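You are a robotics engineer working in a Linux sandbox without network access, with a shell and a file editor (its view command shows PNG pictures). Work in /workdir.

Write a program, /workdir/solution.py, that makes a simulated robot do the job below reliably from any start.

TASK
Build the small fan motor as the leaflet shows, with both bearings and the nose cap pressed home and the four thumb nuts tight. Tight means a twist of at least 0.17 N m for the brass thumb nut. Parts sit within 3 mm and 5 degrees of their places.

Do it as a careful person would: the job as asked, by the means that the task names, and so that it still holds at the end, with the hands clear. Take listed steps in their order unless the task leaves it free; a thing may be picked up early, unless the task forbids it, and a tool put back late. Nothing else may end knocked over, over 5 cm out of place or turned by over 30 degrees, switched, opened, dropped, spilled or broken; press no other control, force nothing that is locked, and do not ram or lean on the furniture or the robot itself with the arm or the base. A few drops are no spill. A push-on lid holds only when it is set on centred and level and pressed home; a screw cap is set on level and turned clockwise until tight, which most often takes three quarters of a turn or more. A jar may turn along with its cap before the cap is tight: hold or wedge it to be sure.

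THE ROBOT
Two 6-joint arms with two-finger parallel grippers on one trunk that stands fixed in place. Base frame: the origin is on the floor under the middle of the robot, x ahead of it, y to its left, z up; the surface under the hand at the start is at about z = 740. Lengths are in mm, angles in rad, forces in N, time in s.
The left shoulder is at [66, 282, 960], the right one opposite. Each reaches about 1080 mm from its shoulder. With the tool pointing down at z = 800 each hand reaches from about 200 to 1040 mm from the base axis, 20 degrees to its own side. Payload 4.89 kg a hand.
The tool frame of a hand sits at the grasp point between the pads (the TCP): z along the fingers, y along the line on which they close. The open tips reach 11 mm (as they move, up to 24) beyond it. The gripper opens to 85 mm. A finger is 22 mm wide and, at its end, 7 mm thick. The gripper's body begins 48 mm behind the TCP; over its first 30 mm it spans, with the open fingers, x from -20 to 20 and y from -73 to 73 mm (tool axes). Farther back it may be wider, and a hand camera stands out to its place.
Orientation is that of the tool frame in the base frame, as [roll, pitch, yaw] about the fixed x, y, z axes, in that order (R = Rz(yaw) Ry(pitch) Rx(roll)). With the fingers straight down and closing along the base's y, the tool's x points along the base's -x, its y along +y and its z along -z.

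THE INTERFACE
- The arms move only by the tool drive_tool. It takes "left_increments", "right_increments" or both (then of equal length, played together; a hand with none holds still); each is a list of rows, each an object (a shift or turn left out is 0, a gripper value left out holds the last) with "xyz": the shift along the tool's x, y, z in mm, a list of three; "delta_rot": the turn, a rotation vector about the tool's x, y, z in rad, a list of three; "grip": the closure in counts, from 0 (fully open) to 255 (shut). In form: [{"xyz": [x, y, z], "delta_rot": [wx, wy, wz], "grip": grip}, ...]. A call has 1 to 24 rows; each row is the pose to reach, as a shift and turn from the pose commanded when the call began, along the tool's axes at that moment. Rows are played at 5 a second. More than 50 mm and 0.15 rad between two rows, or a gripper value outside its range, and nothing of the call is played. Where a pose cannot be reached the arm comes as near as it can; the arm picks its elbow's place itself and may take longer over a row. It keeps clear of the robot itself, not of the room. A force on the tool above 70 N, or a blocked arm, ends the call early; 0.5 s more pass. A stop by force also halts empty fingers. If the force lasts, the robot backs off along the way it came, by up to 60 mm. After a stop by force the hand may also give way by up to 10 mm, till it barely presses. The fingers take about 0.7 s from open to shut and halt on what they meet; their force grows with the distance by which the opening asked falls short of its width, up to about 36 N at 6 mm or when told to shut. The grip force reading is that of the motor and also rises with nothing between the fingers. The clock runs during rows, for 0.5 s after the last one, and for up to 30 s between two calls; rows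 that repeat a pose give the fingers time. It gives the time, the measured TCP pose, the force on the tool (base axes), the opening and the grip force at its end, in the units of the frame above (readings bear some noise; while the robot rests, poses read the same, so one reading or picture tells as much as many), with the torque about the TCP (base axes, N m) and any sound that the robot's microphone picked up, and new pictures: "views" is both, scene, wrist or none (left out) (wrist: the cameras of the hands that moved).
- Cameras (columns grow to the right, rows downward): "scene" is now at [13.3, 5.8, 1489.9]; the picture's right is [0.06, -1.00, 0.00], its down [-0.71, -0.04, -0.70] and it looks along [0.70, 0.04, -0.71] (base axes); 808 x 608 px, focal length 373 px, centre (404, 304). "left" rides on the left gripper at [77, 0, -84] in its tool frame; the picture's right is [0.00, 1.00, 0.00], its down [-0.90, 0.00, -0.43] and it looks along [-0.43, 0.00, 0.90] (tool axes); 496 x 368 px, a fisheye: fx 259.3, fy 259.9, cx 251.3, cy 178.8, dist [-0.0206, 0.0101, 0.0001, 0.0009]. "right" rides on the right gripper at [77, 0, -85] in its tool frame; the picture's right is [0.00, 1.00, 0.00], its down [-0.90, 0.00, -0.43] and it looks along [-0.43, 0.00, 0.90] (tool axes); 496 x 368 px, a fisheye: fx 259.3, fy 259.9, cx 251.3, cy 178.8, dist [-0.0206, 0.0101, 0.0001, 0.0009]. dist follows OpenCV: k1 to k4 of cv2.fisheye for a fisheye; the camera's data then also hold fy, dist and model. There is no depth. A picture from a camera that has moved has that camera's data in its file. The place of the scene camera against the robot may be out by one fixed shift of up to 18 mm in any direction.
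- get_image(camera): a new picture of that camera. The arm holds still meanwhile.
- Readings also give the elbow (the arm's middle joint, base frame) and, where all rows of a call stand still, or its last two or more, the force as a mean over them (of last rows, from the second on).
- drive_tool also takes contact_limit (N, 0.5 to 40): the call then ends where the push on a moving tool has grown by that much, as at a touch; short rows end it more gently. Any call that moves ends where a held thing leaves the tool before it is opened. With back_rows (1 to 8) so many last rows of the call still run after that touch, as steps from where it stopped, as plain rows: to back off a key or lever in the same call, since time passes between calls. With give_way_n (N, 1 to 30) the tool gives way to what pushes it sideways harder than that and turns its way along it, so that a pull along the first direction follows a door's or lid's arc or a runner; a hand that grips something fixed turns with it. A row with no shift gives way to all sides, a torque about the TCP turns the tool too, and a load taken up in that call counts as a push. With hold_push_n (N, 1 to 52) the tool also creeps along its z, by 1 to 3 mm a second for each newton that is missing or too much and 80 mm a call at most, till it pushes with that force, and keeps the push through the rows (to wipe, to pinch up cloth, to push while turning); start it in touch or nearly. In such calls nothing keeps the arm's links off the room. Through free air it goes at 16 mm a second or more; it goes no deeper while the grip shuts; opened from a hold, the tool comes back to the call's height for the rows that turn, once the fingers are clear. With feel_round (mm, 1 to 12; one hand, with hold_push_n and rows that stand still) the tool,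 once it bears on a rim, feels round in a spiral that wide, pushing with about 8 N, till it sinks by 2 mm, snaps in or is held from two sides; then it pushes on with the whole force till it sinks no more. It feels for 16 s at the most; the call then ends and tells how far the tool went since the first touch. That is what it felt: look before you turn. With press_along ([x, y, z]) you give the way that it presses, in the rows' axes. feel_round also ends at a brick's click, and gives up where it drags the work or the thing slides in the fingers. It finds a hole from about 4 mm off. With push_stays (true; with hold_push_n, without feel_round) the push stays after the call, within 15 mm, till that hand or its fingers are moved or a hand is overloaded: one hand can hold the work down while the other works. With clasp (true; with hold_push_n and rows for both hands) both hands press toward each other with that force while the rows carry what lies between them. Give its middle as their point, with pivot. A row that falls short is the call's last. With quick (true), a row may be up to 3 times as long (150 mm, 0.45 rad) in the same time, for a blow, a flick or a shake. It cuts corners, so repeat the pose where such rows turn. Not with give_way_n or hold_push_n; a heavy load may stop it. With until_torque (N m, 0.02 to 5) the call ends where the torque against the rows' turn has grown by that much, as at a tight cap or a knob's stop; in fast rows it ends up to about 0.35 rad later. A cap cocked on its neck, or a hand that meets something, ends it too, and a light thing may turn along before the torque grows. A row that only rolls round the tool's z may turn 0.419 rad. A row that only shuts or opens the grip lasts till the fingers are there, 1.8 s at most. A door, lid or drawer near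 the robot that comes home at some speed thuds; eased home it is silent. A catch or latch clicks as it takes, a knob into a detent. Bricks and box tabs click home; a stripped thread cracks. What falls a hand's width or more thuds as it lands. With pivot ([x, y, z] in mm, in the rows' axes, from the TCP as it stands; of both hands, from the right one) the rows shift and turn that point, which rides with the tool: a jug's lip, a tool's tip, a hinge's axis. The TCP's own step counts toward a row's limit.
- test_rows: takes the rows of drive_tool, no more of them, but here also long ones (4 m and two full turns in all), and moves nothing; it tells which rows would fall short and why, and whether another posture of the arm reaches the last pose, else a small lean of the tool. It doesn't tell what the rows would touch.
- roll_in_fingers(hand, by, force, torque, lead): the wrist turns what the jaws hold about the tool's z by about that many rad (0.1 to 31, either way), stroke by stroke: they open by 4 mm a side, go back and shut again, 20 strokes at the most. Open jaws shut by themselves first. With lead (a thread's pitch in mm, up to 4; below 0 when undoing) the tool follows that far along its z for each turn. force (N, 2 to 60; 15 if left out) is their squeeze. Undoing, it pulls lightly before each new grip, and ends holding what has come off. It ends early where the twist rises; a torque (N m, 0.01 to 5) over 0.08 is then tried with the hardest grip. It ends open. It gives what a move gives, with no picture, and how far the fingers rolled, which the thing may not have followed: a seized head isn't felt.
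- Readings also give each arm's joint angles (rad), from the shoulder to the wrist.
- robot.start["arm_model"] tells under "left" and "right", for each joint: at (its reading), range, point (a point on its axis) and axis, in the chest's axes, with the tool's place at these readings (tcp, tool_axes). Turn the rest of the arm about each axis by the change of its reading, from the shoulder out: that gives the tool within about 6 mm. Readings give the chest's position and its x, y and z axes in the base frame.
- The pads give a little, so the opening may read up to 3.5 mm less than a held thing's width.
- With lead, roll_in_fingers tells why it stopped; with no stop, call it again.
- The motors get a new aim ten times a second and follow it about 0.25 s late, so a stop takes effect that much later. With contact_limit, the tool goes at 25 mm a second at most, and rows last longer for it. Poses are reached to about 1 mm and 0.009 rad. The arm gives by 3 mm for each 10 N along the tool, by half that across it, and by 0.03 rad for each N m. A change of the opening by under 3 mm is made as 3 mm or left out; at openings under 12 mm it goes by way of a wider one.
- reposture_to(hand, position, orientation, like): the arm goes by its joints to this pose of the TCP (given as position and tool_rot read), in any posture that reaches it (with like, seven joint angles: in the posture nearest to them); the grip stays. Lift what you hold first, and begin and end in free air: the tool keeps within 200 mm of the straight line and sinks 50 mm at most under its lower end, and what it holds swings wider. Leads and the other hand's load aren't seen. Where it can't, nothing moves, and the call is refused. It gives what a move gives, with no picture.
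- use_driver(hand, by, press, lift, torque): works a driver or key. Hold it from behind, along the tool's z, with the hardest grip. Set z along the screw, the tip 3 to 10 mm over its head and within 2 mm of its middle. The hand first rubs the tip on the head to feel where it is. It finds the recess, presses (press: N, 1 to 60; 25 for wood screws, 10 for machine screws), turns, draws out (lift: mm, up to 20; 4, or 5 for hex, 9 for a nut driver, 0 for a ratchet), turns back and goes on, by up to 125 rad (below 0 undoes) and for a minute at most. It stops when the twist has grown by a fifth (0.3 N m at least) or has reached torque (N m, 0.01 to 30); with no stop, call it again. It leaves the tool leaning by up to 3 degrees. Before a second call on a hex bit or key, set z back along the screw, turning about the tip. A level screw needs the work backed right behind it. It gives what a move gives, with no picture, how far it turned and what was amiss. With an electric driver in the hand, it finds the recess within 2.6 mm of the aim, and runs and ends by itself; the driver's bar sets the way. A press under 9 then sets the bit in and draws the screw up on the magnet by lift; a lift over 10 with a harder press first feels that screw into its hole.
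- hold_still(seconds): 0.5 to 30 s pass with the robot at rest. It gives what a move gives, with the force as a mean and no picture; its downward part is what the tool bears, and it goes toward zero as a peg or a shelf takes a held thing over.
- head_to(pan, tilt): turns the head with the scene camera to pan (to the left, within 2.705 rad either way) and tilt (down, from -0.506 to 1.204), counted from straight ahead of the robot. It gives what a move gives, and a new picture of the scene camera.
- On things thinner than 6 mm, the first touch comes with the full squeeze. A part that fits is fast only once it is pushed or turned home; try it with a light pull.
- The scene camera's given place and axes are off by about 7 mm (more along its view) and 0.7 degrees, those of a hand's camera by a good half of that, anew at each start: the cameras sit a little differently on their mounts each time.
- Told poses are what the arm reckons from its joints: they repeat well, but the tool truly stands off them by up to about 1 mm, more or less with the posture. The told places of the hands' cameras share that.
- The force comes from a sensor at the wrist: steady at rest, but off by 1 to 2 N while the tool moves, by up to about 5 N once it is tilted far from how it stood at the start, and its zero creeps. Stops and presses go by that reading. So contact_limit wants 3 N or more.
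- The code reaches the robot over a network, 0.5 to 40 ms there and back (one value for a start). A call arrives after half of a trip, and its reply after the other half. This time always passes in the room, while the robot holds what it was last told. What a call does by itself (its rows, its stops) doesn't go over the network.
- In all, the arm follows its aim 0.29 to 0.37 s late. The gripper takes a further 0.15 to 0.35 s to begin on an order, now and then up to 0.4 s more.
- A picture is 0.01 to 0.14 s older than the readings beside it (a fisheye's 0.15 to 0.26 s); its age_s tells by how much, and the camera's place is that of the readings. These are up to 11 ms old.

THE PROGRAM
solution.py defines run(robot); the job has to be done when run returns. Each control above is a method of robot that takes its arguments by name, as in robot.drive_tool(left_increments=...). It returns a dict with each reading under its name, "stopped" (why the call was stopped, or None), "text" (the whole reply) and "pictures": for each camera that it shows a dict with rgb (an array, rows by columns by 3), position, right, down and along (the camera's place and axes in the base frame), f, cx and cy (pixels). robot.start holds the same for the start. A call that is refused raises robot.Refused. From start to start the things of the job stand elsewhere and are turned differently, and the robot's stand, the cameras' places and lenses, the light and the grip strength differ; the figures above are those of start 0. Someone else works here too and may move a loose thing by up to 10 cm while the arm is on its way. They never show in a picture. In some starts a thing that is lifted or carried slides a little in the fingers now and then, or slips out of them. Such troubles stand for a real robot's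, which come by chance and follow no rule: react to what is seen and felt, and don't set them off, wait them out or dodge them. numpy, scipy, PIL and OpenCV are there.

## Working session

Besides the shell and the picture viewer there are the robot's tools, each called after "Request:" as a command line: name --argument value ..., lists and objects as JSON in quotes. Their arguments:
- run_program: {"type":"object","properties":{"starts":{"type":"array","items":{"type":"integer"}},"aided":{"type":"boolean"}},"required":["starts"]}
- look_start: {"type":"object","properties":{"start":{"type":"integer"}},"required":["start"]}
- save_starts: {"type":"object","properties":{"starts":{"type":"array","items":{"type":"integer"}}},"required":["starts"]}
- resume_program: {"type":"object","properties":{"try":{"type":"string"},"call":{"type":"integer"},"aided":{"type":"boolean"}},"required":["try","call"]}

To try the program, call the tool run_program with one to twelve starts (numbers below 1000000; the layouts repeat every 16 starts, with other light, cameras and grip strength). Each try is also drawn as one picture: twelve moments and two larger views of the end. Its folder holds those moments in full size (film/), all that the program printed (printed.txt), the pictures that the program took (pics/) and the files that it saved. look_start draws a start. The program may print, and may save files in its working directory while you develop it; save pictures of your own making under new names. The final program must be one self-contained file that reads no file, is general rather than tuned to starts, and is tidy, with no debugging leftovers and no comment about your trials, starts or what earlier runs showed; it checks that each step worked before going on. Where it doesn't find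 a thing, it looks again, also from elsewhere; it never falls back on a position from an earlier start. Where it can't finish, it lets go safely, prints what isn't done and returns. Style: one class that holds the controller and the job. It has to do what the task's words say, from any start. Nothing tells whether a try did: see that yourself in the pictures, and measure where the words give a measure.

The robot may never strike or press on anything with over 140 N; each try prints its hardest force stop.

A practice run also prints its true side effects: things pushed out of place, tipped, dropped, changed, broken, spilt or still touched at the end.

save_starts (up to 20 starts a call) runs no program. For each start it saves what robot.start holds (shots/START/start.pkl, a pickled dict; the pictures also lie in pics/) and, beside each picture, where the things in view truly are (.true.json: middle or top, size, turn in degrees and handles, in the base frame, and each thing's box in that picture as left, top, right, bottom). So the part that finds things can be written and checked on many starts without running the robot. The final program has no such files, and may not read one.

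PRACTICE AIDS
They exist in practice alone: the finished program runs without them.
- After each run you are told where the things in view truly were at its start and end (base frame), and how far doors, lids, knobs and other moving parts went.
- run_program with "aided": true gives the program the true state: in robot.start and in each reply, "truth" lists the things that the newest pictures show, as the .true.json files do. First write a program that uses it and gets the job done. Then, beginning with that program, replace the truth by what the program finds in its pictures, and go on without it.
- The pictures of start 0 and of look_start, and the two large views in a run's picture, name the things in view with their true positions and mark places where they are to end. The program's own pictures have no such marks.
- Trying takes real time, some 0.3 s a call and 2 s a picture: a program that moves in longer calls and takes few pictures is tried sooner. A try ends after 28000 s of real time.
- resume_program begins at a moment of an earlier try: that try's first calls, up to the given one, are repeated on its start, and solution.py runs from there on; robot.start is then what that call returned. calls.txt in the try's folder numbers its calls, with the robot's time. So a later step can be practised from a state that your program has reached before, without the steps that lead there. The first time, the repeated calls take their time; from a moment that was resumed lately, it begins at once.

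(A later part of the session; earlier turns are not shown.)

```bash
cd /workdir; cat src/g_job.py | sed -n 420,810p
```

```text
        for surveys in range(3):
            if surveys:
                self.survey()
            things = [thing for thing in self.loose if thing.name == name]
            if things and (surveys or max(map(trust, things)) > 0.3):
                return max(things, key=trust)
        raise DeadEnd(f"no {name} was found")

    def examine(self, thing, views):
        """Replaces a listed part by what close views show in its place; if that is nothing, it is looked for."""
        part = KINDS[thing.name]
        names = [thing.name] if part.blob else [name for name in self.needed() if not KINDS[name].blob]
        self.forget(thing)
        seen = identify(names, to_base(thing, UP * part.heart), 10, views, self.board) if views else None
        if seen: self.tell("examine", seen, seen.middle - thing.middle, [round(merit_of(seen, [v])[0], 2) for v in views])  #DBG
        if seen is None or seen.merit < 0.25 or merit_of(seen, views[-1:])[0] < 0.3 * seen.merit:
            self.misses.append(thing.middle)
            self.search(thing.middle)
            raise Setback(f"the {thing.name} is not where it was")
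        self.loose.append(seen)
        if seen.name != thing.name:
            raise Setback(f"what looked like a {thing.name} is a {seen.name}")
        return seen

    def take(self, name, fitters):
        """Picks up a part of this kind; tells whether it is held ready to be built in."""
        def plan(hands):
            grip = self.plan_grip(thing, hands, fitters)
            if grip is None:
                self.push_clear(thing)
                raise Setback(f"there is no way to grip the {name}")
            self.say("plan", grip.hand, grip.direct, grip.position, yaw_of(grip.axes), lean_of(grip.axes), grip.opening, grip.info, grip.cost)  #DBG
            return grip

        thing = self.choose(name)
        grip = self.plan_grip(thing, HANDS, fitters)
        self.use(grip.hand if grip else HANDS[int(thing.middle[1] < self.board.middle[1])])
        yaw = np.clip(yaw_of(grip.axes), -1.2, 1.2) if grip else 0.0
        target = thing.middle + UP * max(low_point(thing) - 40, 0)
        views = self.look_at(target, (yaw - 1.0, yaw + 1.0))
        views += self.look_at(target, (yaw, yaw - 0.5, yaw + 0.5)[:2 - len(views) + (not stands(thing))])
        thing = self.examine(thing, views)
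        grip = plan(HANDS)
        if grip.hand != self.hand:
            self.use(grip.hand)
            views = self.look_at(target, (yaw - 0.8, yaw + 0.8))
        views.append(self.look_from(grip.hover, grip.axes, opening=grip.opening))
        thing = self.examine(thing, views)
        final = plan([self.hand])
        if np.linalg.norm(rotvec(final.axes @ grip.axes.T)) > 0.3 or final.opening != grip.opening:
            self.fly(final.hover, final.axes, opening=final.opening)
        else:
            self.move((final.hover, final.axes), pace=10)
        self.close_on(thing, final)
        return final.direct

    def close_on(self, thing, grip):
        """Comes down round the part with care, shuts the fingers, checks its width and lifts it."""
        hand, width = self.hand, grip.width
        astray = (self.pose(hand)[0] - self.aim[hand][0]) * [1, 1, 0]
        self.move((grip.position - astray, grip.axes), pace=5, contact_limit=4)
        self.tell("at part", thing, self.pose(hand)[0] - grip.position)  #DBG
        short = self.pose(hand)[0][2] - grip.position[2]
        if short < 2:
            self.shift(UP * 0.7 * bool(self.state["stopped"]), opening=0, rest=3)
        if short >= 2 or not width - 4 < self.state[hand + "_opening"] < width + 1.5:
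            self.say("MISS", short, self.state[hand + "_opening"])  #DBG
            self.shift(0, opening=grip.opening, rest=2)
            self.rise(grip.hover[2] - self.aim[hand][0][2])
            self.forget(thing)
            self.misses.append(thing.middle)
            self.search(thing.middle)
            raise Setback(f"the fingers missed the {thing.name}")
        self.forget(thing)
        self.hold = hold_on(thing, *self.pose(hand))
        self.say("held", self.hold, self.state[hand + "_opening"], self.state[hand + "_finger_force"])  #DBG
        self.rise(25, pace=8)
        self.state.update(self.robot.get_image(camera=hand)); self.check_hold(self.view(hand), False)  #DBG

    def check_hold(self, view, note=True):
        """Takes note of how the part sits in the fingers; tells whether it has about kept its place."""
        position, axes = self.pose(self.hand)
        self.tell("carried", carried(self.hold, position, axes))  #DBG
        thing = seen_hold(self.hold, position, axes, view)
        hold = hold_on(thing, position, axes)
        slide, tip = np.linalg.norm(hold.middle - self.hold.middle), np.linalg.norm(rotvec(hold.axes @ self.hold.axes.T))
        self.say("hold" if slide < 2.5 and tip < 0.08 else "SLID", self.hold.name, hold.middle - self.hold.middle, tip, thing.merit)  #DBG
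        if not note: return  #DBG
        if slide > 1.0 or tip > 0.035:
            self.hold = hold
        return slide < 2.5 and tip < 0.08

    def let_go(self):
        width, self.hold = self.hold.width, None
        self.shift(0, opening=width + 10, rest=2)

    def free_place(self, fitters):
        """A free spot on the board in reach of one of these hands, and the tool's pose that has the held part on it.

        A part that is laid down does not point away from the robot, for so it could not be raised.
        """
        hand, hold, points = self.hand, self.hold, self.obstacles()
        lean, upright, _ = resting_lean(hold)
        spots = to_base(self.board, grid((0, 0), (135, 360), 15.0, BOARD.height).reshape(-1, 3))
        inset = (BOARD.slab[:2] - np.abs(to_own(self.board, spots)[:, :2])).min(axis=1)
        shape = KINDS[hold.name].shape.bulk
        free = np.minimum(cKDTree(points[:, :2]).query(spots[:, :2])[0], inset + 15)
        free -= max(shape.reach, shape.height / 2 * (not upright))
        cost = (2 * np.maximum(45 - free, 0) + 0.1 * np.linalg.norm(spots - self.aim[hand][0], axis=1)
                + 0.15 * abs(to_own(self.board, spots)[:, 0] + 80) + 0.5 * np.maximum(70 - inset, 0))
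        opening = min(hold.width + 10, 85)
        yaws = [0, 0.5, -0.5, 1, -1, 1.5, -1.5]
        if not (upright or KINDS[hold.name].two_ended):
            yaws = [yaw for yaw in yaws + [2, -2] if (tool_axes(yaw, lean) @ hold.axes)[0, 2] < 0.1]
        for spot in spots[np.argsort(cost)][free[np.argsort(cost)] > 14]:
            arms = (self.joints(other, spot + UP * (shape.height + 60), tool_axes(0)) for other in fitters)
            if not any(joints is not None and joints[3] > 0.5 for joints in arms):
                continue
            for yaw in yaws:
                axes = tool_axes(yaw, lean)
                thing = carried(hold, np.zeros(3), axes)
                position = spot + UP * low_point(thing) - thing.middle
                if min(self.room(hand, position + UP * up, axes, opening, points)[0] for up in (0, 30)) > 10:
                    self.say("put down", spot, yaw, lean, upright)  #DBG
                    return spot, position, axes
        raise DeadEnd("there is no free place on the board")

    def put_down(self, fitters):
        """Sets the held part on the board, upright if it can be."""
        for _ in range(3):
            spot, position, axes = self.free_place(fitters)
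            if self.check_hold(self.look_from(position + UP * 25, axes)):
                break
        self.move((position - UP * 12, axes), pace=2.5, contact_limit=3)
        thing = carried(self.hold, *self.pose(self.hand))
        self.tell("down", thing, self.pose(self.hand)[0] - position)  #DBG
        if resting_lean(self.hold)[1]:
            thing.axes = turn(UP * (yaw_of(axes) + self.hold.twist))
        thing.middle[2], thing.merit = spot[2] + low_point(thing), 1.0
        self.let_go()
        self.loose.append(thing)
        self.rise(45)

    # Building a part in

    def tool_pose(self, hand, step, hold, yaw, foot):
        """The tool's pose that has the held part upright at its place, with its foot at that height."""
        axes = self.base[hand].axes @ tool_axes(yaw, hold.lean)
        return self.seat(hand, step, foot).middle - axes @ hold.middle, axes

    def lowest(self, step, hold):
        """How far down the part can be led before its guide would meet the palm."""
        return max(step.rest, step.guide - 49.5 - hold.middle[2] - KINDS[step.name].shape.height / 2)

    def way_in(self, hand, step, hold):
        """The yaw at which this hand has most room to build the part in, or None."""
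        part, foot = KINDS[step.name], self.lowest(step, hold)
        points, middle = self.obstacles(), self.seat(hand, step, foot).middle
        points = points[(np.linalg.norm((points - middle)[:, :2], axis=1) > 9) & (points[:, 2] > foot + part.tip + 1)]
        options = []
        for yaw in wrap(np.arange(part.turns or 24) * 2 * np.pi / (part.turns or 24) - hold.twist):
            gap, _ = self.room(hand, *self.tool_pose(hand, step, hold, yaw, foot + 8), min(part.width + 10, 85), points)
            joints = self.joints(hand, *self.tool_pose(hand, step, hold, yaw, step.mouth + 6))
            if abs(yaw) < 2.4 and gap > 3 and joints is not None:
                options.append((min(gap, 12) - 1.5 * abs(yaw), yaw))
        return max(options)[1] if options else None

    def fitters(self, step):
        """The hands that can build this step's part in."""
        part = KINDS[step.name]
        hold = SimpleNamespace(name=step.name, lean=0.0, twist=0.0,
                               middle=UP * (tip_depth(part.width) + part.tip - part.shape.height / 2))
        hands = [hand for hand in HANDS if self.way_in(hand, step, hold) is not None]
        elbow = {hand: self.joints(hand, *self.tool_pose(hand, step, hold, self.way_in(hand, step, hold), step.mouth + 6))[3] for hand in hands}
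        return [hand for hand in hands if elbow[hand] > min(0.45, max(elbow.values()) - 0.01)]

    def foot(self):
        """Where the held part's foot is."""
        return to_base(carried(self.hold, *self.pose(self.hand)), np.zeros(3))

    def stack_top(self):
        return cloud(self.stack(self.hand))[:, 2].max()

    def line_up(self, step):
        """Brings the held part over its place, measuring it and the base until both have kept still."""
        hand = self.hand
        for _ in range(4):
            yaw = self.way_in(hand, step, self.hold)
            if yaw is None:
                raise Setback(f"the {step.name} cannot be brought in as it is held")
            view = self.look_from(*self.eased(hand, *self.tool_pose(hand, step, self.hold, yaw, self.stack_top() + 12)))
            steady = self.check_hold(view)
            if not steady and step.name != "rotor":
                raise Setback(f"the {step.name} has slid in the fingers")
            if self.follow_base(view) and steady:
                break
        self.move(self.eased(hand, *self.tool_pose(hand, step, self.hold, yaw, self.stack_top() + 8)), pace=8, rest=0)
        self.move(self.tool_pose(hand, step, self.hold, yaw, step.mouth + 5), pace=5, contact_limit=5)
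        aside = (self.seat(hand, step, 0).middle - self.foot()) * [1, 1, 0]
        self.tell("mouth", carried(self.hold, *self.pose(hand)), aside, yaw)  #DBG
        self.shift(aside * (self.foot()[2] < step.mouth + 8), rest=0)

    def lower(self, step):
        """Leads the held part down, giving way and feeling round where it catches; tells whether it went in."""
        lowest, felt, last = self.lowest(step, self.hold), False, np.inf
        for _ in range(8):
            self.shift(UP * (lowest - 4 * (lowest == step.rest) - self.foot()[2]), pace=3, contact_limit=5)
            foot = self.foot()[2]
            self.say("lowered", foot, lowest, self.state[self.hand + "_ft_force"])  #DBG
            if foot < lowest + 2.2:
                return foot > (step.rest if step.press is None else step.home) - 3
            if foot < last - 1.5:
                self.shift(np.clip(0.15 * np.array(self.state[self.hand + "_ft_force"]), -0.8, 0.8) * [1, 1, 0] + UP * 1.5)
            elif felt:
                break
            else:
                self.shift(0, rest=4, hold_push_n=10, feel_round=4, press_along=(-self.aim[self.hand][1][2]).tolist())
                self.say("FELT", self.foot(), re.findall("first touch: [^\n]*", self.state["text"]))  #DBG
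                felt = True
            last = foot
        return self.foot()[2] < step.mouth - 14

    def insert(self, step):
        for _ in range(2):
            self.line_up(step)
            if self.lower(step):
                return self.let_go()
            self.say("NOT IN")  #DBG
            self.rise(self.stack_top() + 12 - self.foot()[2], pace=6)
        raise Setback(f"the {step.name} does not go in")

    def centred(self, step, tips, opening):
        """The tool's pose over the middle of a step's place, with the fingertips at that height."""
        middle = self.seat(self.hand, step, 0).middle
        return np.r_[middle[:2], tips + tip_depth(opening)], tool_axes(yaw_of(self.aim[self.hand][1]))

    def press(self, step):
        """Presses a push fit with the fingertips; tells whether it is home."""
        top = step.home + KINDS[step.name].shape.height
        self.shift(UP * (top + 12 + tip_depth(step.press) - self.aim[self.hand][0][2]), pace=8, rest=0)
        self.move(self.centred(step, top + 12, step.press), pace=8)
        self.shift(0, opening=step.press, rest=3)
        for most in (38, 50):
            if not self.move(self.centred(step, top - 4, step.press), pace=3, contact_limit=5):
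                return False
            for force in (20, most):
                self.shift(0, rest=7, hold_push_n=force)
                self.say("press", force, self.pose(self.hand)[0][2] - tip_depth(step.press) - top, self.state[self.hand + "_ft_force"])  #DBG
            proud = self.pose(self.hand)[0][2] - tip_depth(step.press) - top
            self.shift(UP * 24, pace=6)
            if proud < 1.0:
                break
        return abs(proud) < 2.5

    def tighten(self, step):
        """Runs a thumb nut down its stud; tells whether it came tight at the end of its thread.

        The nut is held high up, and the strokes keep to the sector in which the knuckles pass clear of the shaft.
        """
        hand, part, rolled, tight = self.hand, KINDS[step.name], 0.0, False
        x, y, _ = self.base[hand].axes @ [*step.spot, 0]
        thread = (step.rest - step.home) / PITCH * 2 * np.pi
        for _ in range(int(1.5 * thread / STROKE)):
            foot = step.rest - min(rolled, thread) / (2 * np.pi) * PITCH
            position, _ = self.centred(step, foot + part.shape.height - 5.5, part.width)
            self.move((position, tool_axes(np.arctan(y / x) + STROKE / 2)), rest=0)
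            self.command("roll_in_fingers", hand=hand, by=STROKE, force=15, torque=0.25, lead=PITCH)
            self.aim[hand] = self.pose(hand)
            self.say("roll", self.state.get("fingers rolled"), self.state.get("strokes"), self.pose(hand)[0] - position, yaw_of(self.aim[hand][1]), self.state[hand + "_opening"], self.state["stopped"])  #DBG
            rolled += self.state["fingers rolled"]
            stopped = self.state["stopped"] or ""
            tight = "torque" in stopped and rolled > 0.9 * thread
            if tight or "nothing" in stopped:
                break
            if self.state[hand + "_opening"] < part.width + 5:
                self.shift(0, opening=part.width + 8, rest=2)
        self.shift(0, opening=part.width + 8, rest=2)
        return tight

    def confirm(self, step):
        """Tells whether the part shows in its place; if it turns up elsewhere, its step is open again."""
        def shows(view):
            thing = self.seat(self.hand, step, step.home)
            self.tell("confirm", thing, merit_of(thing, [view], NUDGES).max())  #DBG
            return merit_of(thing, [view], NUDGES).max() > step.sight

        self.rise(self.stack_top() + 40 - self.aim[self.hand][0][2], views="wrist")
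        if shows(self.view(self.hand)):
            return True
        self.say("LOOK AGAIN")  #DBG
        middle = self.seat(self.hand, step, step.home).middle
        views = self.look_at(middle, (-1.0, 1.0))
        if views:
            self.follow_base(views[-1])
        if any(map(shows, views)):
            return True
        self.built.pop()
        self.search(middle)
        if step.name not in self.lacking(0.45):
            raise Setback(f"the {step.name} has not stayed in its place")
        self.built.append(step)
        return False

    # The job

    def attempt(self, step):
        """Tries one step; tells whether it is done or the part has only been set down in a better way."""
        fitters = self.fitters(step)
        if not fitters:
            raise DeadEnd(f"neither hand reaches the place of the {step.name}")
        if not self.take(step.name, fitters):
            self.put_down(fitters)
            return False
        self.insert(step)
        self.built.append(step)
        fast = self.tighten(step) if step.name == "nut" else step.press is None or self.press(step)
        if not self.confirm(step):
            self.flaws.append(f"a {step.name} is not seen in its place")
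        if not fast:
            self.flaws.append(f"a {step.name} is not {'tight' if step.name == 'nut' else 'pressed home'}")
        return True

    def recover(self, step, setback):
        """Frees the working hand after a setback and looks for a part that has fallen."""
        if self.hold:
            self.put_down(self.fitters(step) or HANDS)
        elif "slipped" in str(setback):
            near = self.pose(self.hand)[0]
            self.shift(0, opening=KINDS[step.name].width + 10, rest=2)
            self.rise(30)
            self.search(near)

    def carry_out(self, step):
        """Attempts a step until it is done."""
        setback, done = None, len(self.built) + 1
        for _ in range(14):
            self.say("=== STEP", done - 1, step.name)  #DBG
            try:
                if setback:
                    last, setback = setback, None
                    self.recover(step, last)
                if self.attempt(step):
                    return
            except Setback as trouble:
                self.say("SETBACK", trouble)  #DBG
                setback = trouble
                if len(self.built) == done:
                    self.flaws.append(f"a {step.name} is in but not checked, for {trouble}")
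                    return self.rise(self.stack_top() + 40 - self.aim[self.hand][0][2])
        raise DeadEnd(setback or f"the {step.name} could not be set upright")

    def prepare(self):
        """Clears the view, finds the base, calibrates both hands' cameras on it and surveys the bench."""
        self.play({hand: self.route(hand, [self.park_pose(hand)]) for hand in HANDS}, opening=85, views="scene")
        places = green_places(self.state["pictures"]["scene"])[:2]
        places += [np.array([x, 0.0, BOARD_Z]) for x in (700, 580, 820)]
        for hand in HANDS:
            self.calibrate(hand, [base.middle for base in self.base.values()] + places)
        self.survey()
        if self.lacking():
            self.say("LACKING", self.lacking())  #DBG
            self.survey()

    def withdraw(self):
        """Sets down what is held and takes the working hand to the side."""
        try:
            if self.hold:
                self.put_down(HANDS)
            self.use(None)
        except (Setback, DeadEnd) as trouble:
            self.flaws.append(f"the hands are not clear, for {trouble}")

    def work(self):
        try:
            self.prepare()
            for step in STEPS[len(self.built):]:
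                self.carry_out(step)
        except (Setback, DeadEnd) as trouble:
            self.flaws.append(f"{trouble}; still to be built in: " + ", ".join(step.name for step in STEPS[len(self.built):]))
        self.withdraw()
        print("Not done: " + "; ".join(self.flaws) if self.flaws else "The motor is built.")


def run(robot):
    MotorBuilder(robot).work()
```

```bash
cd /workdir; cat src/d_parts.py src/f_grip.py; cat dev/u3.py; cat dev/harness.py
```

```text
def kind(colour, shape, width, tip, waist, two_ended=False, turns=0, blob=None, heart=None, rests=(),
         leans=LEAN_RANGE):
    """The fingers take a part at this width, between the heights of its waist, with their ends at height tip.

    turns is its symmetry, if it isn't round. A large part is looked for as a blob of its colour: (height, size).
    heart is the height of its bulkiest piece. rests are the tilts at which it may lie on a flat top, each with the
    number of directions to try, and leans those of the tool at which it can be set down.
    """
    return SimpleNamespace(colour=colour, shape=shape, width=width, tip=tip, waist=waist, two_ended=two_ended,
                           turns=turns, blob=blob, heart=heart or shape.height / 2, leans=leans,
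                           rests=rests or ([] if turns else [(np.pi / 2, 24)]))


def sleeve(radius, height, *circles):
    marks = [(0, 0, r, z, side) for r in circles for z, side in ((0, -1), (height, 1))]
    return Shape([(0, 0), (radius, 0), (radius, height), (0, height)], marks=marks)


def block(length, width, height, **look):
    return Shape([(0, 0), (0, height)], (length / 2, width / 2, 0, 0, height), **look)


def holes(x, y, radius, z):
    return [(a, b, radius, z, 1) for a, b in ((x, y), (-y, x), (-x, -y), (y, -x))]


NUT = Shape([(0, 0), (6, 0), (6, 11), (10.1, 11), (10.1, 23.4), (9.5, 24), (0, 24)],
            marks=[(0, 0, 3.3, 0, -1), (0, 0, 3.1, 24, 1)])
CAP = Shape([(0, 0), (10.8, 0), (10.8, 13.5), (10.1, 16.8), (8.3, 19.6), (5.4, 21.7), (2.4, 22.8), (0, 23)],
            marks=[(0, 0, 5.2, 0, -1)])
ROTOR = Shape([(0, 0), (5, 0), (5, 9), (6.8, 9), (6.8, 11), (18, 11), (18, 14), (20.3, 14), (20.3, 34), (18, 34),
               (18, 36.8), (6.8, 36.8), (6.8, 71), (4.9, 71), (4.9, 126.5), (0, 126.5)], spacing=3)
STATOR = Shape([(21.4, 10.5), (23, 10.5), (23, 5), (26, 0), (31, 0), (34.5, 5), (34.5, 32), (33, 35.5), (29, 37),
                (25, 35.5), (23, 32), (23, 26.5), (21.4, 26.5)], (39.7, 39.7, 5.9, 10.5, 26.5), holes(31, 31, 3.5, 26.5), 3.5)
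PLATE = Shape([(8.2, 0), (18.8, 0), (18.8, 17.7), (15.7, 17.7), (15.7, 11), (8.2, 11)], (39.7, 39.7, 5.8, 0, 6),
              holes(31, 31, 3.5, 6) + holes(28, 0, 5.5, 6), 3.5)
FAN_SWEEP = Shape([(0, 0), (16, 0), (64, 2), (64, 16), (16, 14), (16, 22), (0, 22)])
FAN_HUB = Shape([(0, 0), (1, 0), (1, 22), (0, 22)], marks=[(0, 0, 5.4, 22, 1), (0, 0, 15.8, 22, 1)], bulk=FAN_SWEEP)
KINDS = {
    "bearing": kind("orange", sleeve(14.8, 9, 5.5, 7.75, 12.37), 30, 4, (0, 9), True),
    "short spacer": kind("black", sleeve(6.4, 22, 3.5), 13, 9, (0, 22), True),
    "long spacer": kind("steel", sleeve(6.3, 28, 3.6), 13, 15, (0, 28), True),
    "collar": kind("brass", sleeve(8.7, 14, 5.6), 17.8, 4, (0, 14), True),
    "nut": kind("brass", NUT, 20.7, 14, (11, 23), rests=[(np.pi / 2, 24), (np.pi, 1)]),
    "cap": kind("black", CAP, 22, 5, (0, 15), rests=[(np.pi / 2, 24), (2.1, 12), (2.57, 12), (np.pi, 1)]),
    "fan": kind("blue", FAN_HUB, 32, 15, (15, 22), False, 5, (12, 26)),
    "stator": kind("copper", STATOR, 80, 11, (11, 26), True, 4, (33, 20)),
    "plate": kind("grey", PLATE, 80, 1, (0, 6), False, 4, (6, 20)),
    "rotor": kind("grey", ROTOR, 10, 95, (71, 126), blob=(36, 9), heart=24, rests=[(1.65, 72)], leans=(-1.3, 1.0)),
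}
# Bounds of brightness, red over green and green over blue (logarithms), counted from the board's wood.
COLOURS = {
    "orange": ((-1.2, 0.12, -0.2), (0.5, 1.2, 1.2)),
    "copper": ((-1.5, 0.2, -0.1), (0.5, 1.2, 1.2)),
    "brass": ((-1.6, -0.25, 0.2), (0.7, 0.35, 3.0)),
    "black": ((-9.0, -0.4, -0.6), (-0.9, 0.08, 0.1)),
    "steel": ((-1.1, -0.25, -0.35), (0.5, 0.02, -0.04)),
    "grey": ((-0.9, -0.3, -0.35), (1.0, -0.07, -0.16)),
    "blue": ((-1.5, -2.0, -2.0), (1.0, -0.2, -0.5)),
}
SURE = 0.35
GREEN = np.array([1.0, -1.0, 0.0])
BASE = Shape([(0, 0), (0, 10)], (59.6, 59.6, 0, 5.4, 10), spacing=4, crease=0, tint=GREEN)
BARE_BASE = Shape(BASE.profile, BASE.slab, [(0, 0, 19.2, 22.7, 1), (0, 0, 15.05, 22.7, 1)], 4, 0, GREEN)
BOARD = block(310, 780, 12, spacing=10, crease=1)
FIXTURES = [(block(41, 41, 8), 85, 160)] + [(sleeve(4, 9), x, y) for x in (-60, -120) for y in (-335, -270, 270, 335)]
LEAFLET = block(297, 420, 1, spacing=10, crease=0, bulk=Shape([(0, 0), (0, 1)], (148.5, 210, 0, -90, 1), spacing=12))
LEAFLET_SLOPE = 1.27
STUD, SEAT = sleeve(3, 90), sleeve(19.2, 12)
STUDS = ((-31, -31), (31, 31), (-31, 31), (31, -31))
BASE_TOP, STUD_TOP, SHAFT_TOP = 764.0, 854.0, 897.0
PITCH, STROKE, PUSH = 1.0, 2.1, 55.0


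def step(name, home, mouth, sight, rest=None, spot=(0, 0), guide=0.0, press=None):
    """One part's way in, as heights of its foot: it enters at mouth, slides down to rest and ends at home.

    sight is the least merit with which it shows there, guide the top of the stud or shaft that rises into the hand,
    and press the opening to press it with.
    """
    return SimpleNamespace(name=name, home=home, mouth=mouth, sight=sight, rest=rest or home, spot=spot, guide=guide,
                           press=press)


STEPS = [
    step("bearing", 769, 776, 0.45, 772, press=0),
    *[step("short spacer", 764, STUD_TOP, 0.22, spot=stud, guide=STUD_TOP) for stud in STUDS],
    step("stator", 775, 843.5, 0.38),
    step("rotor", 770, 788, 0.35),
    *[step("long spacer", 802, STUD_TOP, 0.22, spot=stud, guide=STUD_TOP) for stud in STUDS],
    step("plate", 830, STUD_TOP, 0.35, guide=SHAFT_TOP),
    step("bearing", 841, SHAFT_TOP, 0.38, 844, guide=SHAFT_TOP, press=14),
    *[step("nut", 836, STUD_TOP, 0.35, 842, spot=stud, guide=STUD_TOP) for stud in STUDS],
    step("collar", 850, SHAFT_TOP, 0.28, guide=SHAFT_TOP),
    step("fan", 864, SHAFT_TOP, 0.16, guide=SHAFT_TOP),
    step("cap", 887, SHAFT_TOP, 0.25, 888.5, press=0),
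]


def endwise(thing, axes):
    return abs(thing.axes[:, 2] @ axes[:, 1]) > 0.8


def hold_on(thing, position, axes):
    """How a part sits between shut fingers: its pose in the tool frame and the width that they hold.

    lean is that of the tool that has the part upright (None if it is held by its ends), twist the part's yaw then.
    """
    part = KINDS[thing.name]
    hold = SimpleNamespace(name=thing.name, middle=(thing.middle - position) @ axes * [1, 0, 1], axes=axes.T @ thing.axes,
                           width=part.shape.height, lean=None, twist=0.0)
    if not endwise(thing, axes):
        hold.width, hold.lean = part.width, lean_of(axes, thing.axes[:, 2])
        if part.two_ended:
            hold.lean = wrap(hold.lean - np.mean(LEAN_RANGE), np.pi) + np.mean(LEAN_RANGE)
        if thing.name == "fan":
            x, y, _ = tool_axes(0, hold.lean) @ hold.axes[:, 0]
            hold.twist = np.arctan2(y, x)
        hold.axes = tool_axes(0, hold.lean).T @ turn(UP * hold.twist)
    return hold


def carried(hold, position, axes):
    """The held part with the tool at this pose."""
    thing = place(KINDS[hold.name].shape, position + axes @ hold.middle, axes @ hold.axes)
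    thing.name = hold.name
    return thing


def resting_lean(hold):
    """The tool's lean at which to set a part down, whether it then stands or else lies, and by how much it tips."""
    if hold.lean is None:
        return 0.0, False, 0.0
    profile = KINDS[hold.name].shape.bulk.profile
    steady = max(0.6 * np.arctan2(profile[profile[:, 1] == 0, 0].max(), profile[:, 1].max() / 2), 0.1)
    for quarters, most in ((0, steady), (1, 0.2), (-1, 0.2)):
        wanted = hold.lean + quarters * np.pi / 2
        lean = np.clip(wanted, *(LEAN_RANGE if quarters else KINDS[hold.name].leans))
        if abs(lean - wanted) < most:
            return lean, quarters == 0, abs(lean - wanted)
    return 0.0, False, np.inf


def finger_ends(*openings):
    """Points on the last 16 mm of the fingers, in the tool frame."""
    return np.array([(x, side * (opening / 2 + y), tip_depth(opening) - z) for opening in openings for side in (-1, 1)
                     for x in np.linspace(-11, 11, 7) for y in (0, 7.5) for z in (0, 4, 8, 12, 16)])


def grip_axes(thing):
    """Tool axes that close the fingers square on the part."""
    axis = thing.axes[:, 2]
    leans = (0.0, 0.26, 0.52, -0.26, -0.52) + (() if stands(thing) else (-0.79, -1.05))
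    frames, yaws = [np.eye(3)], np.arange(24) * np.pi / 12
    if thing.shape.slab:
        frames, yaws = [thing.axes @ (np.eye(3) if axis[2] > 0 else TOOL_DOWN)], yaws[::6]
    elif abs(axis[2]) < 0.999:
        frames, yaws = turn(np.outer((0, 0.2, -0.2, 0.4, -0.4), axis)), yaws[::12] + np.arctan2(axis[1], axis[0])
    options = [frame @ tool_axes(yaw, lean) for frame in frames for lean in leans for yaw in yaws]
    if abs(axis[2]) < 0.45 and thing.shape.height < 30 and not thing.shape.slab:
        options += [tool_axes(yaw + np.pi / 2, lean) for lean in leans[:5] for yaw in yaws]
    return [axes for axes in options if abs(yaw_of(axes)) < 2.4 and LEAN_RANGE[0] - 0.03 < lean_of(axes) < LEAN_RANGE[1] + 0.05]


def grip_place(thing, axes, opening, board):
    """The tool's position that puts most of the part's waist between the pads, and that length.

    The fingers stay off the ground, both here and where the part is set down.
    """
    part = KINDS[thing.name]
    waist = to_base(thing, UP * np.arange(part.waist[0] + 0.25, part.waist[1], 0.5)[:, None])
    if endwise(thing, axes):
        waist = thing.middle + UP * np.arange(-5.25, 2, 0.5)[:, None]
    centre = waist.mean(axis=0)
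    hold = hold_on(thing, centre, axes)
    depth = tip_depth(hold.width)
    x, z = np.meshgrid(np.arange(-12, 12.1, 1.5), np.arange(-8, 30, 0.5))
    shifts = np.column_stack([x.ravel(), 0 * x.ravel(), z.ravel() - depth])
    own = (waist - centre) @ axes - shifts[:, None]
    length = 0.5 * ((abs(own[..., 0]) < 10) & (own[..., 2] < depth - 1) & (own[..., 2] > depth - 36)).sum(axis=1)
    positions = centre + shifts @ axes.T
    ends = positions[:, None] + finger_ends(hold.width, opening) @ axes.T
    floor = ground(board, ends, 2.0) + 0.9
    if stands(thing):
        tip = part.tip if axes[2, 2] < -0.999 else part.waist[0]
        floor = np.maximum(floor, thing.middle[2] - thing.shape.height / 2 + tip - 0.25)
    later = tool_axes(0, resting_lean(hold)[0])
    foot = carried(hold, np.zeros(3), later)
    drop = foot.middle[2] - low_point(foot) + 0.7 - shifts @ later[2] - (finger_ends(hold.width) @ later[2]).min()
    worth = length - 2 * np.maximum(drop, 0) - 0.04 * abs(shifts[:, 0]) - 0.01 * shifts[:, 2]
    worth[(ends[..., 2] < floor).any(axis=1) | (drop > 3)] = 0
    return positions[worth.argmax()], worth.max()


def hand_gap(points, position, axes, opening):
    """The distance from the hand to the nearest of the points, up to 20 mm."""
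    boxes = hand_boxes(opening)
    own = (points - position) @ axes
    own = own[((own > boxes[:, 0].min(axis=0) - 20) & (own < boxes[:, 1].max(axis=0) + 20)).all(axis=1)]
    beyond = np.maximum(0, np.maximum(boxes[:, :1] - own, own - boxes[:, 1:]))
    return np.linalg.norm(beyond, axis=2).min(initial=20.0)


def seen_hold(hold, position, axes, view):
    """The held part where the view shows it, for it may have slid or tipped between the pads."""
    moves = np.array(list(itertools.product(range(-6, 7), (-1.4, -0.7, 0, 0.7, 1.4), range(-4, 13))))
    trials = []
    for tip in np.linspace(-0.3, 0.3, 7):
        thing = carried(hold, position, axes)
        thing.axes = turn(axes[:, 1] * tip) @ thing.axes
        doubts = np.abs(moves) @ [0.025, 0.01, 0.008] + 0.3 * abs(tip)
        merits = merit_of(thing, [view], moves @ axes.T) - doubts
        thing.middle += axes @ moves[merits.argmax()]
        thing.merit, thing.doubt = merits.max(), doubts[merits.argmax()]
        trials.append(thing)
    near, far = carried(hold, position, axes), max(trials, key=lambda thing: thing.merit)
    for thing, reaches in ((near, (4, 3, 2)), (far, (2, 2))):
        fit(thing, [view], block_diag(axes * [0.6, 1, 1], axes[:, 1:2] * 0.025), reaches)
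        thing.merit = merit_of(thing, [view])[0]
    return far if far.merit - far.doubt > near.merit + 0.03 else near
# survey regression on recorded runs
from runs import *
NEED={n:sum(s.name==n for s in STEPS) for n in KINDS}
def report(tag,T,t0):
    s=''
    for n in KINDS:
        m=sorted([round(float(t.merit),2) for t in T if t.name==n],reverse=True)
        s+=f" {n[:5]}:{min(m[:NEED[n]]) if len(m)>=NEED[n] else 'MISSING'}"+(f"|{m[NEED[n]]}x{len(m)-NEED[n]}" if len(m)>NEED[n] else '')
    print(tag,round(time.time()-t0),s,flush=True)
def job(s):
    t0=time.time(); r=Run(s); V=r.views(15,38)
    B=MotorBuilder.__new__(MotorBuilder); B.base={h:r.base() for h in HANDS}; B.built=[]; B.loose=[]; B.board=r.board; B.tell=lambda *a:None
    B.leaflet=find_leaflet(V,r.board)
    B.add_parts(V,r.board.middle+[25,0,0],(230,530)); report(s,B.loose,t0)
    pickle.dump([(t.name,t.middle,t.axes,t.merit) for t in B.loose],open(f'/tmp/det_{s}.pkl','wb'))
    for t in B.loose:
        if covers(r.base(),t.middle,30) or t.name=='cap' and not stands(t): print('   ',t.name,t.middle,t.axes[:,2],round(t.merit,2))
if __name__=='__main__':
    for s in sys.argv[1:]: job(s)


import re, pickle, time, traceback, io
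np.set_printoptions(suppress=True, linewidth=250, precision=2)
_NAMES = {'short spacer': 'short spacer', 'long spacer': 'long spacer', 'shaft collar': 'collar', 'sealed bearing': 'bearing', 'brass thumb nut': 'nut',
          'wound stator': 'stator', 'motor front plate': 'plate', 'cage rotor': 'rotor', 'blue fan': 'fan'}
_log = open('log.txt', 'w'); _views = open('views.pkl', 'wb'); _n = dict(calls=0, views=0, t0=time.time())
def _fmt(a):
    if isinstance(a, (float, np.floating)): return '%.2f' % a
    if isinstance(a, (tuple, list)): return '(' + ' '.join(map(_fmt, a)) + ')'
    if isinstance(a, SimpleNamespace): return ' '.join(f'{k}={_fmt(v)}' for k, v in vars(a).items())
    return str(a).replace('\n', '|')
def _say(self, *a):
    print(f"c{_n['calls']} v{_n['views']} t{self.state['time_s']:.0f} r{time.time() - _n['t0']:.0f}", *map(_fmt, a), file=_log, flush=True)
def _tell(self, tag, thing, *a):
    near = [t for t in self.state.get('truth', []) if _NAMES.get(t['name'], t['name']).endswith(thing.name) and np.linalg.norm(t['centre'] - thing.middle) < 40]
    t = min(near, key=lambda t: np.linalg.norm(t['centre'] - thing.middle)) if near else None
    _say(self, tag, thing.name, thing.middle.round(1), 'tilt %.0f' % np.degrees(np.arccos(np.clip(thing.axes[2, 2], -1, 1))), 'm', getattr(thing, 'merit', 0.0),
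         f"[true {(t['centre'] - thing.middle).round(1)} t{t['tilt']}]" if t else '', *a)
    pickle.dump(dict(tag=tag, n=_n['views'], name=thing.name, middle=thing.middle.copy(), axes=thing.axes.copy(), true=t, hold=self.hold and vars(self.hold),
                     base={h: (b.middle, b.axes) for h, b in self.base.items()}, board=self.board and (self.board.middle, self.board.axes),
                     wood=self.wood, built=len(self.built)), _views); _views.flush()
def _keep(self, view, hand):
    _n['views'] += 1
    pic = dict(self.state['pictures'][hand]); pic['rgb'] = cv2.imencode('.png', pic['rgb'])[1]
    pickle.dump(dict(tag='view', n=_n['views'], pic=pic, hand=hand, mount=self.mount[hand], pose=self.pose(hand), opening=self.state[hand + '_opening'],
                     truth=self.state.get('truth')), _views); _views.flush()
MotorBuilder.say, MotorBuilder.tell, MotorBuilder.keep = _say, _tell, _keep
class _Counted:
    def __init__(self, robot): self._r = robot
    def __getattr__(self, k):
        v = getattr(self._r, k)
        if k in ('start', 'Refused') or not callable(v): return v
        def f(**kw):
            r = v(**kw); _n['calls'] += 1
            for key in r:
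                if key == 'heard' and r[key]: print('   SOUND', _n['calls'], r[key], file=_log, flush=True)
            if _n['calls'] == 3: print('KEYS', list(r), file=_log)
            return r
        return f
_run = run
def run(robot):
    try: _run(_Counted(robot))
    except Exception: print(traceback.format_exc()[-700:]); traceback.print_exc(file=_log); _log.flush()
    print('real %.0f s cpu %.0f s' % (time.time() - _n['t0'], time.process_time()))
# deliberate drops, to practise finding a fallen part again: stator's place in the layout -> kinds to drop and where on the way
_DROPS = {(571.8, 4.0): {'rotor': 0.15}, (468.6, 66.1): {'rotor': 0.3, 'cap': 0.6}, (539.1, 155.4): {'rotor': 0.05, 'fan': 0.3, 'nut': 0.62},
          (804.0, 211.5): {'stator': 0.3, 'plate': 0.3, 'long spacer': 0.65}}
_move = MotorBuilder.move
def _drop_move(self, *goals, **kw):
    if 'drops' not in _n and self.loose:
        st = [t for t in self.loose if t.name == 'stator']
        _n['drops'] = next((dict(v) for k, v in _DROPS.items() if st and np.linalg.norm(st[0].middle[:2] - k) < 6), {})
    if self.hold and len(goals) > 5 and self.hold.name in _n.get('drops', {}) and np.linalg.norm((goals[-1][0] - self.base[self.hand].middle)[:2]) < 60:
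        share = _n['drops'].pop(self.hold.name)
        _move(self, *goals[:max(int(share * len(goals)), 1) + 1], pace=30)
        name, width, self.hold = self.hold.name, self.hold.width, None
        _say(self, 'DELIBERATE DROP', name, self.pose(self.hand)[0])
        self.shift(0, opening=width + 40, rest=5)
        if name == 'rotor':
            self.shift(self.aim[self.hand][1][:, 1] * 45, pace=15, contact_limit=30)
        raise Setback(f'the {name} slipped out of the fingers')
    return _move(self, *goals, **kw)
MotorBuilder.move = _drop_move
```

```bash
cd /workdir; cat dev/v9.py; cat dev/ed.py; cat src/a_head.py src/b_cam.py
```

```text
from runs import *
for run in sys.argv[1:]:
    r=Run(run); V=r.views(15,38); lf=find_leaflet(V,r.board)
    pts=grid(r.board.middle+[25,0,0],(230,530),2.); pts[...,2]=ground(r.board,pts)
    own=to_own(lf,pts); ok=(to_own(r.board,pts)[...,0]>-205)&((own[...,2]>4)|(abs(own[...,1])>215))
    s=run
    for name in ('fan','stator','plate','rotor'):
        T=[t for t in r.T if t['tag']=='found' and t['name']==name]; P=T[0]['middle'] if T else np.array([772.8,166.9,0])
        z,size=KINDS[name].blob
        raw=colour_map(V,KINDS[name].colour,pts+UP*z)
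        heat=cv2.GaussianBlur(raw,(0,0),size/2)-0.8*cv2.GaussianBlur(raw,(0,0),1.6*size)
        heat[~ok]=0
        best=(heat==maximum_filter(heat,25))&(heat>0.08); o=np.argsort(-heat[best]); Q=pts[best][o]; H=heat[best][o]
        d=np.linalg.norm((Q-P)[:,:2],axis=1); i=d.argmin()
        s+=f' | {name} #{i}/{len(Q)} h{H[i]:.2f} d{d[i]:.0f}'
    print(s,flush=True)
def sub(f,a,b):
    f='/workdir/src/'+f; s=open(f).read(); assert s.count(a)==1,(f,s.count(a),a); open(f,'w').write(s.replace(a,b))
def between(f,a,b,new):
    f='/workdir/src/'+f; s=open(f).read(); assert s.count(a)==1,(f,s.count(a),a); i=s.index(a); j=s.index(b,i+len(a)) if b else len(s); open(f,'w').write(s[:i]+new+s[j:])
"""Builds the small fan motor of the leaflet with two arms and their hand cameras."""
import itertools
from collections import Counter
from functools import cached_property
from types import SimpleNamespace

import cv2
import numpy as np
from scipy.linalg import block_diag
from scipy.ndimage import maximum_filter
from scipy.spatial import cKDTree
from scipy.spatial.transform import Rotation

HANDS = ("left", "right")
SIDE = {"left": 1.0, "right": -1.0}
UP = np.array([0.0, 0.0, 1.0])
TOOL_DOWN = np.diag([-1.0, 1.0, -1.0])
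CAMERA_IN_TOOL = np.array([77.0, 0.0, -84.5])
TABLE_Z, BOARD_Z = 740.0, 752.0
LEAN_RANGE = (-1.05, 0.52)
QUARTER = np.array([[0.0, 1, 0], [-1, 0, 0], [0, 0, 1]])


def turn(vector):
    return Rotation.from_rotvec(vector).as_matrix()


def rotvec(matrix):
    return Rotation.from_matrix(matrix).as_rotvec()


def unit(v):
    return v / (np.linalg.norm(v, axis=-1, keepdims=True) + 1e-12)


def wrap(angle, period=2 * np.pi):
    return (angle + period / 2) % period - period / 2


def tool_axes(yaw, lean=0.0):
    """Fingers down, turned by yaw; a positive lean points them away from the camera's side."""
    return turn(UP * yaw) @ turn([0.0, -lean, 0.0]) @ TOOL_DOWN


def yaw_of(axes):
    return np.arctan2(-axes[0, 1], axes[1, 1])


def lean_of(axes, up=UP):
    x, _, z = up @ axes
    return np.arctan2(-x, -z)


def chain(model, joints):
    """Tool position and axes at these joint angles, with each joint's axis and point."""
    axis, point = np.array(model["axis"]), np.array(model["point"])
    turns = turn(axis * (joints - model["at"])[:, None])
    axes, shift = np.eye(3), np.zeros(3)
    for i in range(len(joints)):
        own = point[i] - turns[i] @ point[i]
        axis[i], point[i] = axes @ axis[i], axes @ point[i] + shift
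        shift, axes = shift + axes @ own, axes @ turns[i]
    return axes @ model["tcp"] + shift, axes @ np.transpose(model["tool_axes"]), axis, point


def solve_joints(model, position, axes):
    """Joint angles for a tool pose (chest frame) in the starting posture, or None."""
    joints = np.array(model["at"])
    for _ in range(25):
        at, now, axis, point = chain(model, joints)
        error = np.r_[(position - at) / 300, rotvec(axes @ now.T)]
        if np.abs(error).max() < 1e-3:
            joints[-1] = wrap(joints[-1])
            return joints
        jacobian = np.hstack([np.cross(axis, at - point) / 300, axis]).T
        step = jacobian.T @ np.linalg.solve(jacobian @ jacobian.T + 1e-4 * np.eye(6), error)
        joints = joints + step * min(1.0, 0.6 / np.abs(step).max())
        joints[3] = max(joints[3], 0.1)
    return None


def tip_depth(opening):
    """How far the fingertips reach beyond the TCP."""
    return 24 - 0.92 * (57.15 - np.sqrt(57.15 ** 2 - (opening / 2 - 4.85) ** 2))


def hand_boxes(opening):
    """Low and high corners of boxes that enclose the hand: fingers, palm, then body, camera and wrist."""
    inner, tip = opening / 2, tip_depth(opening)
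    finger = np.array([[[-11, inner, tip - 40], [11, inner + 7.5, tip]],
                       [[-9, inner, tip - 40], [9, inner + 15, tip - 15]],
                       [[-14, inner, -50], [14, inner + 32, tip - 38]],
                       [[-20, inner - 3, -50], [20, inner + 15, tip - 38]]])
    other = np.sort(finger * [1, -1, 1], axis=1)
    rest = [[[-20, -73, -80], [20, 73, -48]], [[-40, -40, -160], [40, 40, -78]],
            [[35, -25, -130], [100, 25, -68]], [[-60, -60, -330], [60, 60, -160]]]
    return np.concatenate([finger, other, rest])


def lattice(low, high):
    return np.array(list(itertools.product(*np.linspace(low, high, 7).T)))


def corners(boxes):
    picks = np.array(list(itertools.product((0, 1), repeat=3)))
    return boxes[:, picks, np.arange(3)]


def make_view(picture, mount=np.zeros(6)):
    """A hand camera's picture with its pose; mount is the camera's error (mm, then 5 mrad units)."""
    left, _, right = np.linalg.svd(np.column_stack([picture[k] for k in ("right", "down", "along")]))
    view = SimpleNamespace(
        told_origin=np.array(picture["position"], float), told_axes=left @ right, dist=picture["dist"],
        focal=np.array([picture["f"], picture["fy"]]), centre=np.array([picture["cx"], picture["cy"]]),
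        rgb=cv2.GaussianBlur(picture["rgb"].astype(np.float32), (0, 0), 0.6))
    view.free = np.zeros(view.rgb.shape[:2], np.float32)
    rows, columns = np.indices(view.free.shape)
    view.free[4:-4, 4:-4] = (np.hypot(columns - view.centre[0], rows - view.centre[1]) < 252)[4:-4, 4:-4]
    view.grain = edge_directions(view.rgb)
    remount(view, mount)
    return view


def edge_directions(rgb):
    """Each pixel's edge normal as a doubled angle; its length goes from 0 (plain) to 1 (a clear edge)."""
    tones = np.log(rgb + 25)
    tones = 2 * tones - tones.mean(axis=2, keepdims=True)
    x, y = (cv2.Sobel(tones, cv2.CV_32F, *order, scale=1 / 8) for order in ((1, 0), (0, 1)))
    tensor = np.stack([(x * x - y * y).mean(axis=2), 2 * (x * y).mean(axis=2), (x * x + y * y).mean(axis=2)], axis=2)
    return tensor[..., :2] / (tensor[..., 2:] + 0.035 ** 2)


def remount(view, mount):
    view.mount = mount
    view.origin = view.told_origin + view.told_axes @ mount[:3]
    view.axes = view.told_axes @ turn(mount[3:] / 200)


def hide(view, points, margin=3):
    """Leaves the hull of these points out of the usable part of the picture."""
    hidden = np.zeros(view.free.shape, np.uint8)
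    cv2.fillConvexPoly(hidden, cv2.convexHull(project(view, points).round().astype(np.int32)), 1)
    view.free[cv2.dilate(hidden, np.ones((2 * margin + 1,) * 2)) > 0] = 0


def mask_hand(view, position, axes, opening):
    for box in corners(hand_boxes(opening)[:9]) @ axes.T + position:
        hide(view, (box[:, None, None] + np.linspace(0, 1, 4)[:, None] * (box - box[:, None])[:, :, None]).reshape(-1, 3))


def project(view, points):
    q = (points - view.origin) @ view.axes
    radius = np.hypot(q[..., 0], q[..., 1]) + 1e-9
    angle = np.arctan2(radius, q[..., 2])
    bent = angle * np.polyval([*view.dist[::-1], 1.0], angle * angle)
    return q[..., :2] * (bent / radius)[..., None] * view.focal + view.centre


def sample(image, pixels):
    """Bilinear look-up at pixels of any shape (..., 2); zero outside the picture."""
    flat = pixels.reshape(-1, 2).astype(np.float32)
    grid = np.pad(flat, ((0, -len(flat) % 512), (0, 0))).reshape(-1, 512, 2)
    values = cv2.remap(image, grid, None, cv2.INTER_LINEAR).reshape(-1, *image.shape[2:])
    return values[:len(flat)].reshape(pixels.shape[:-1] + image.shape[2:])
```

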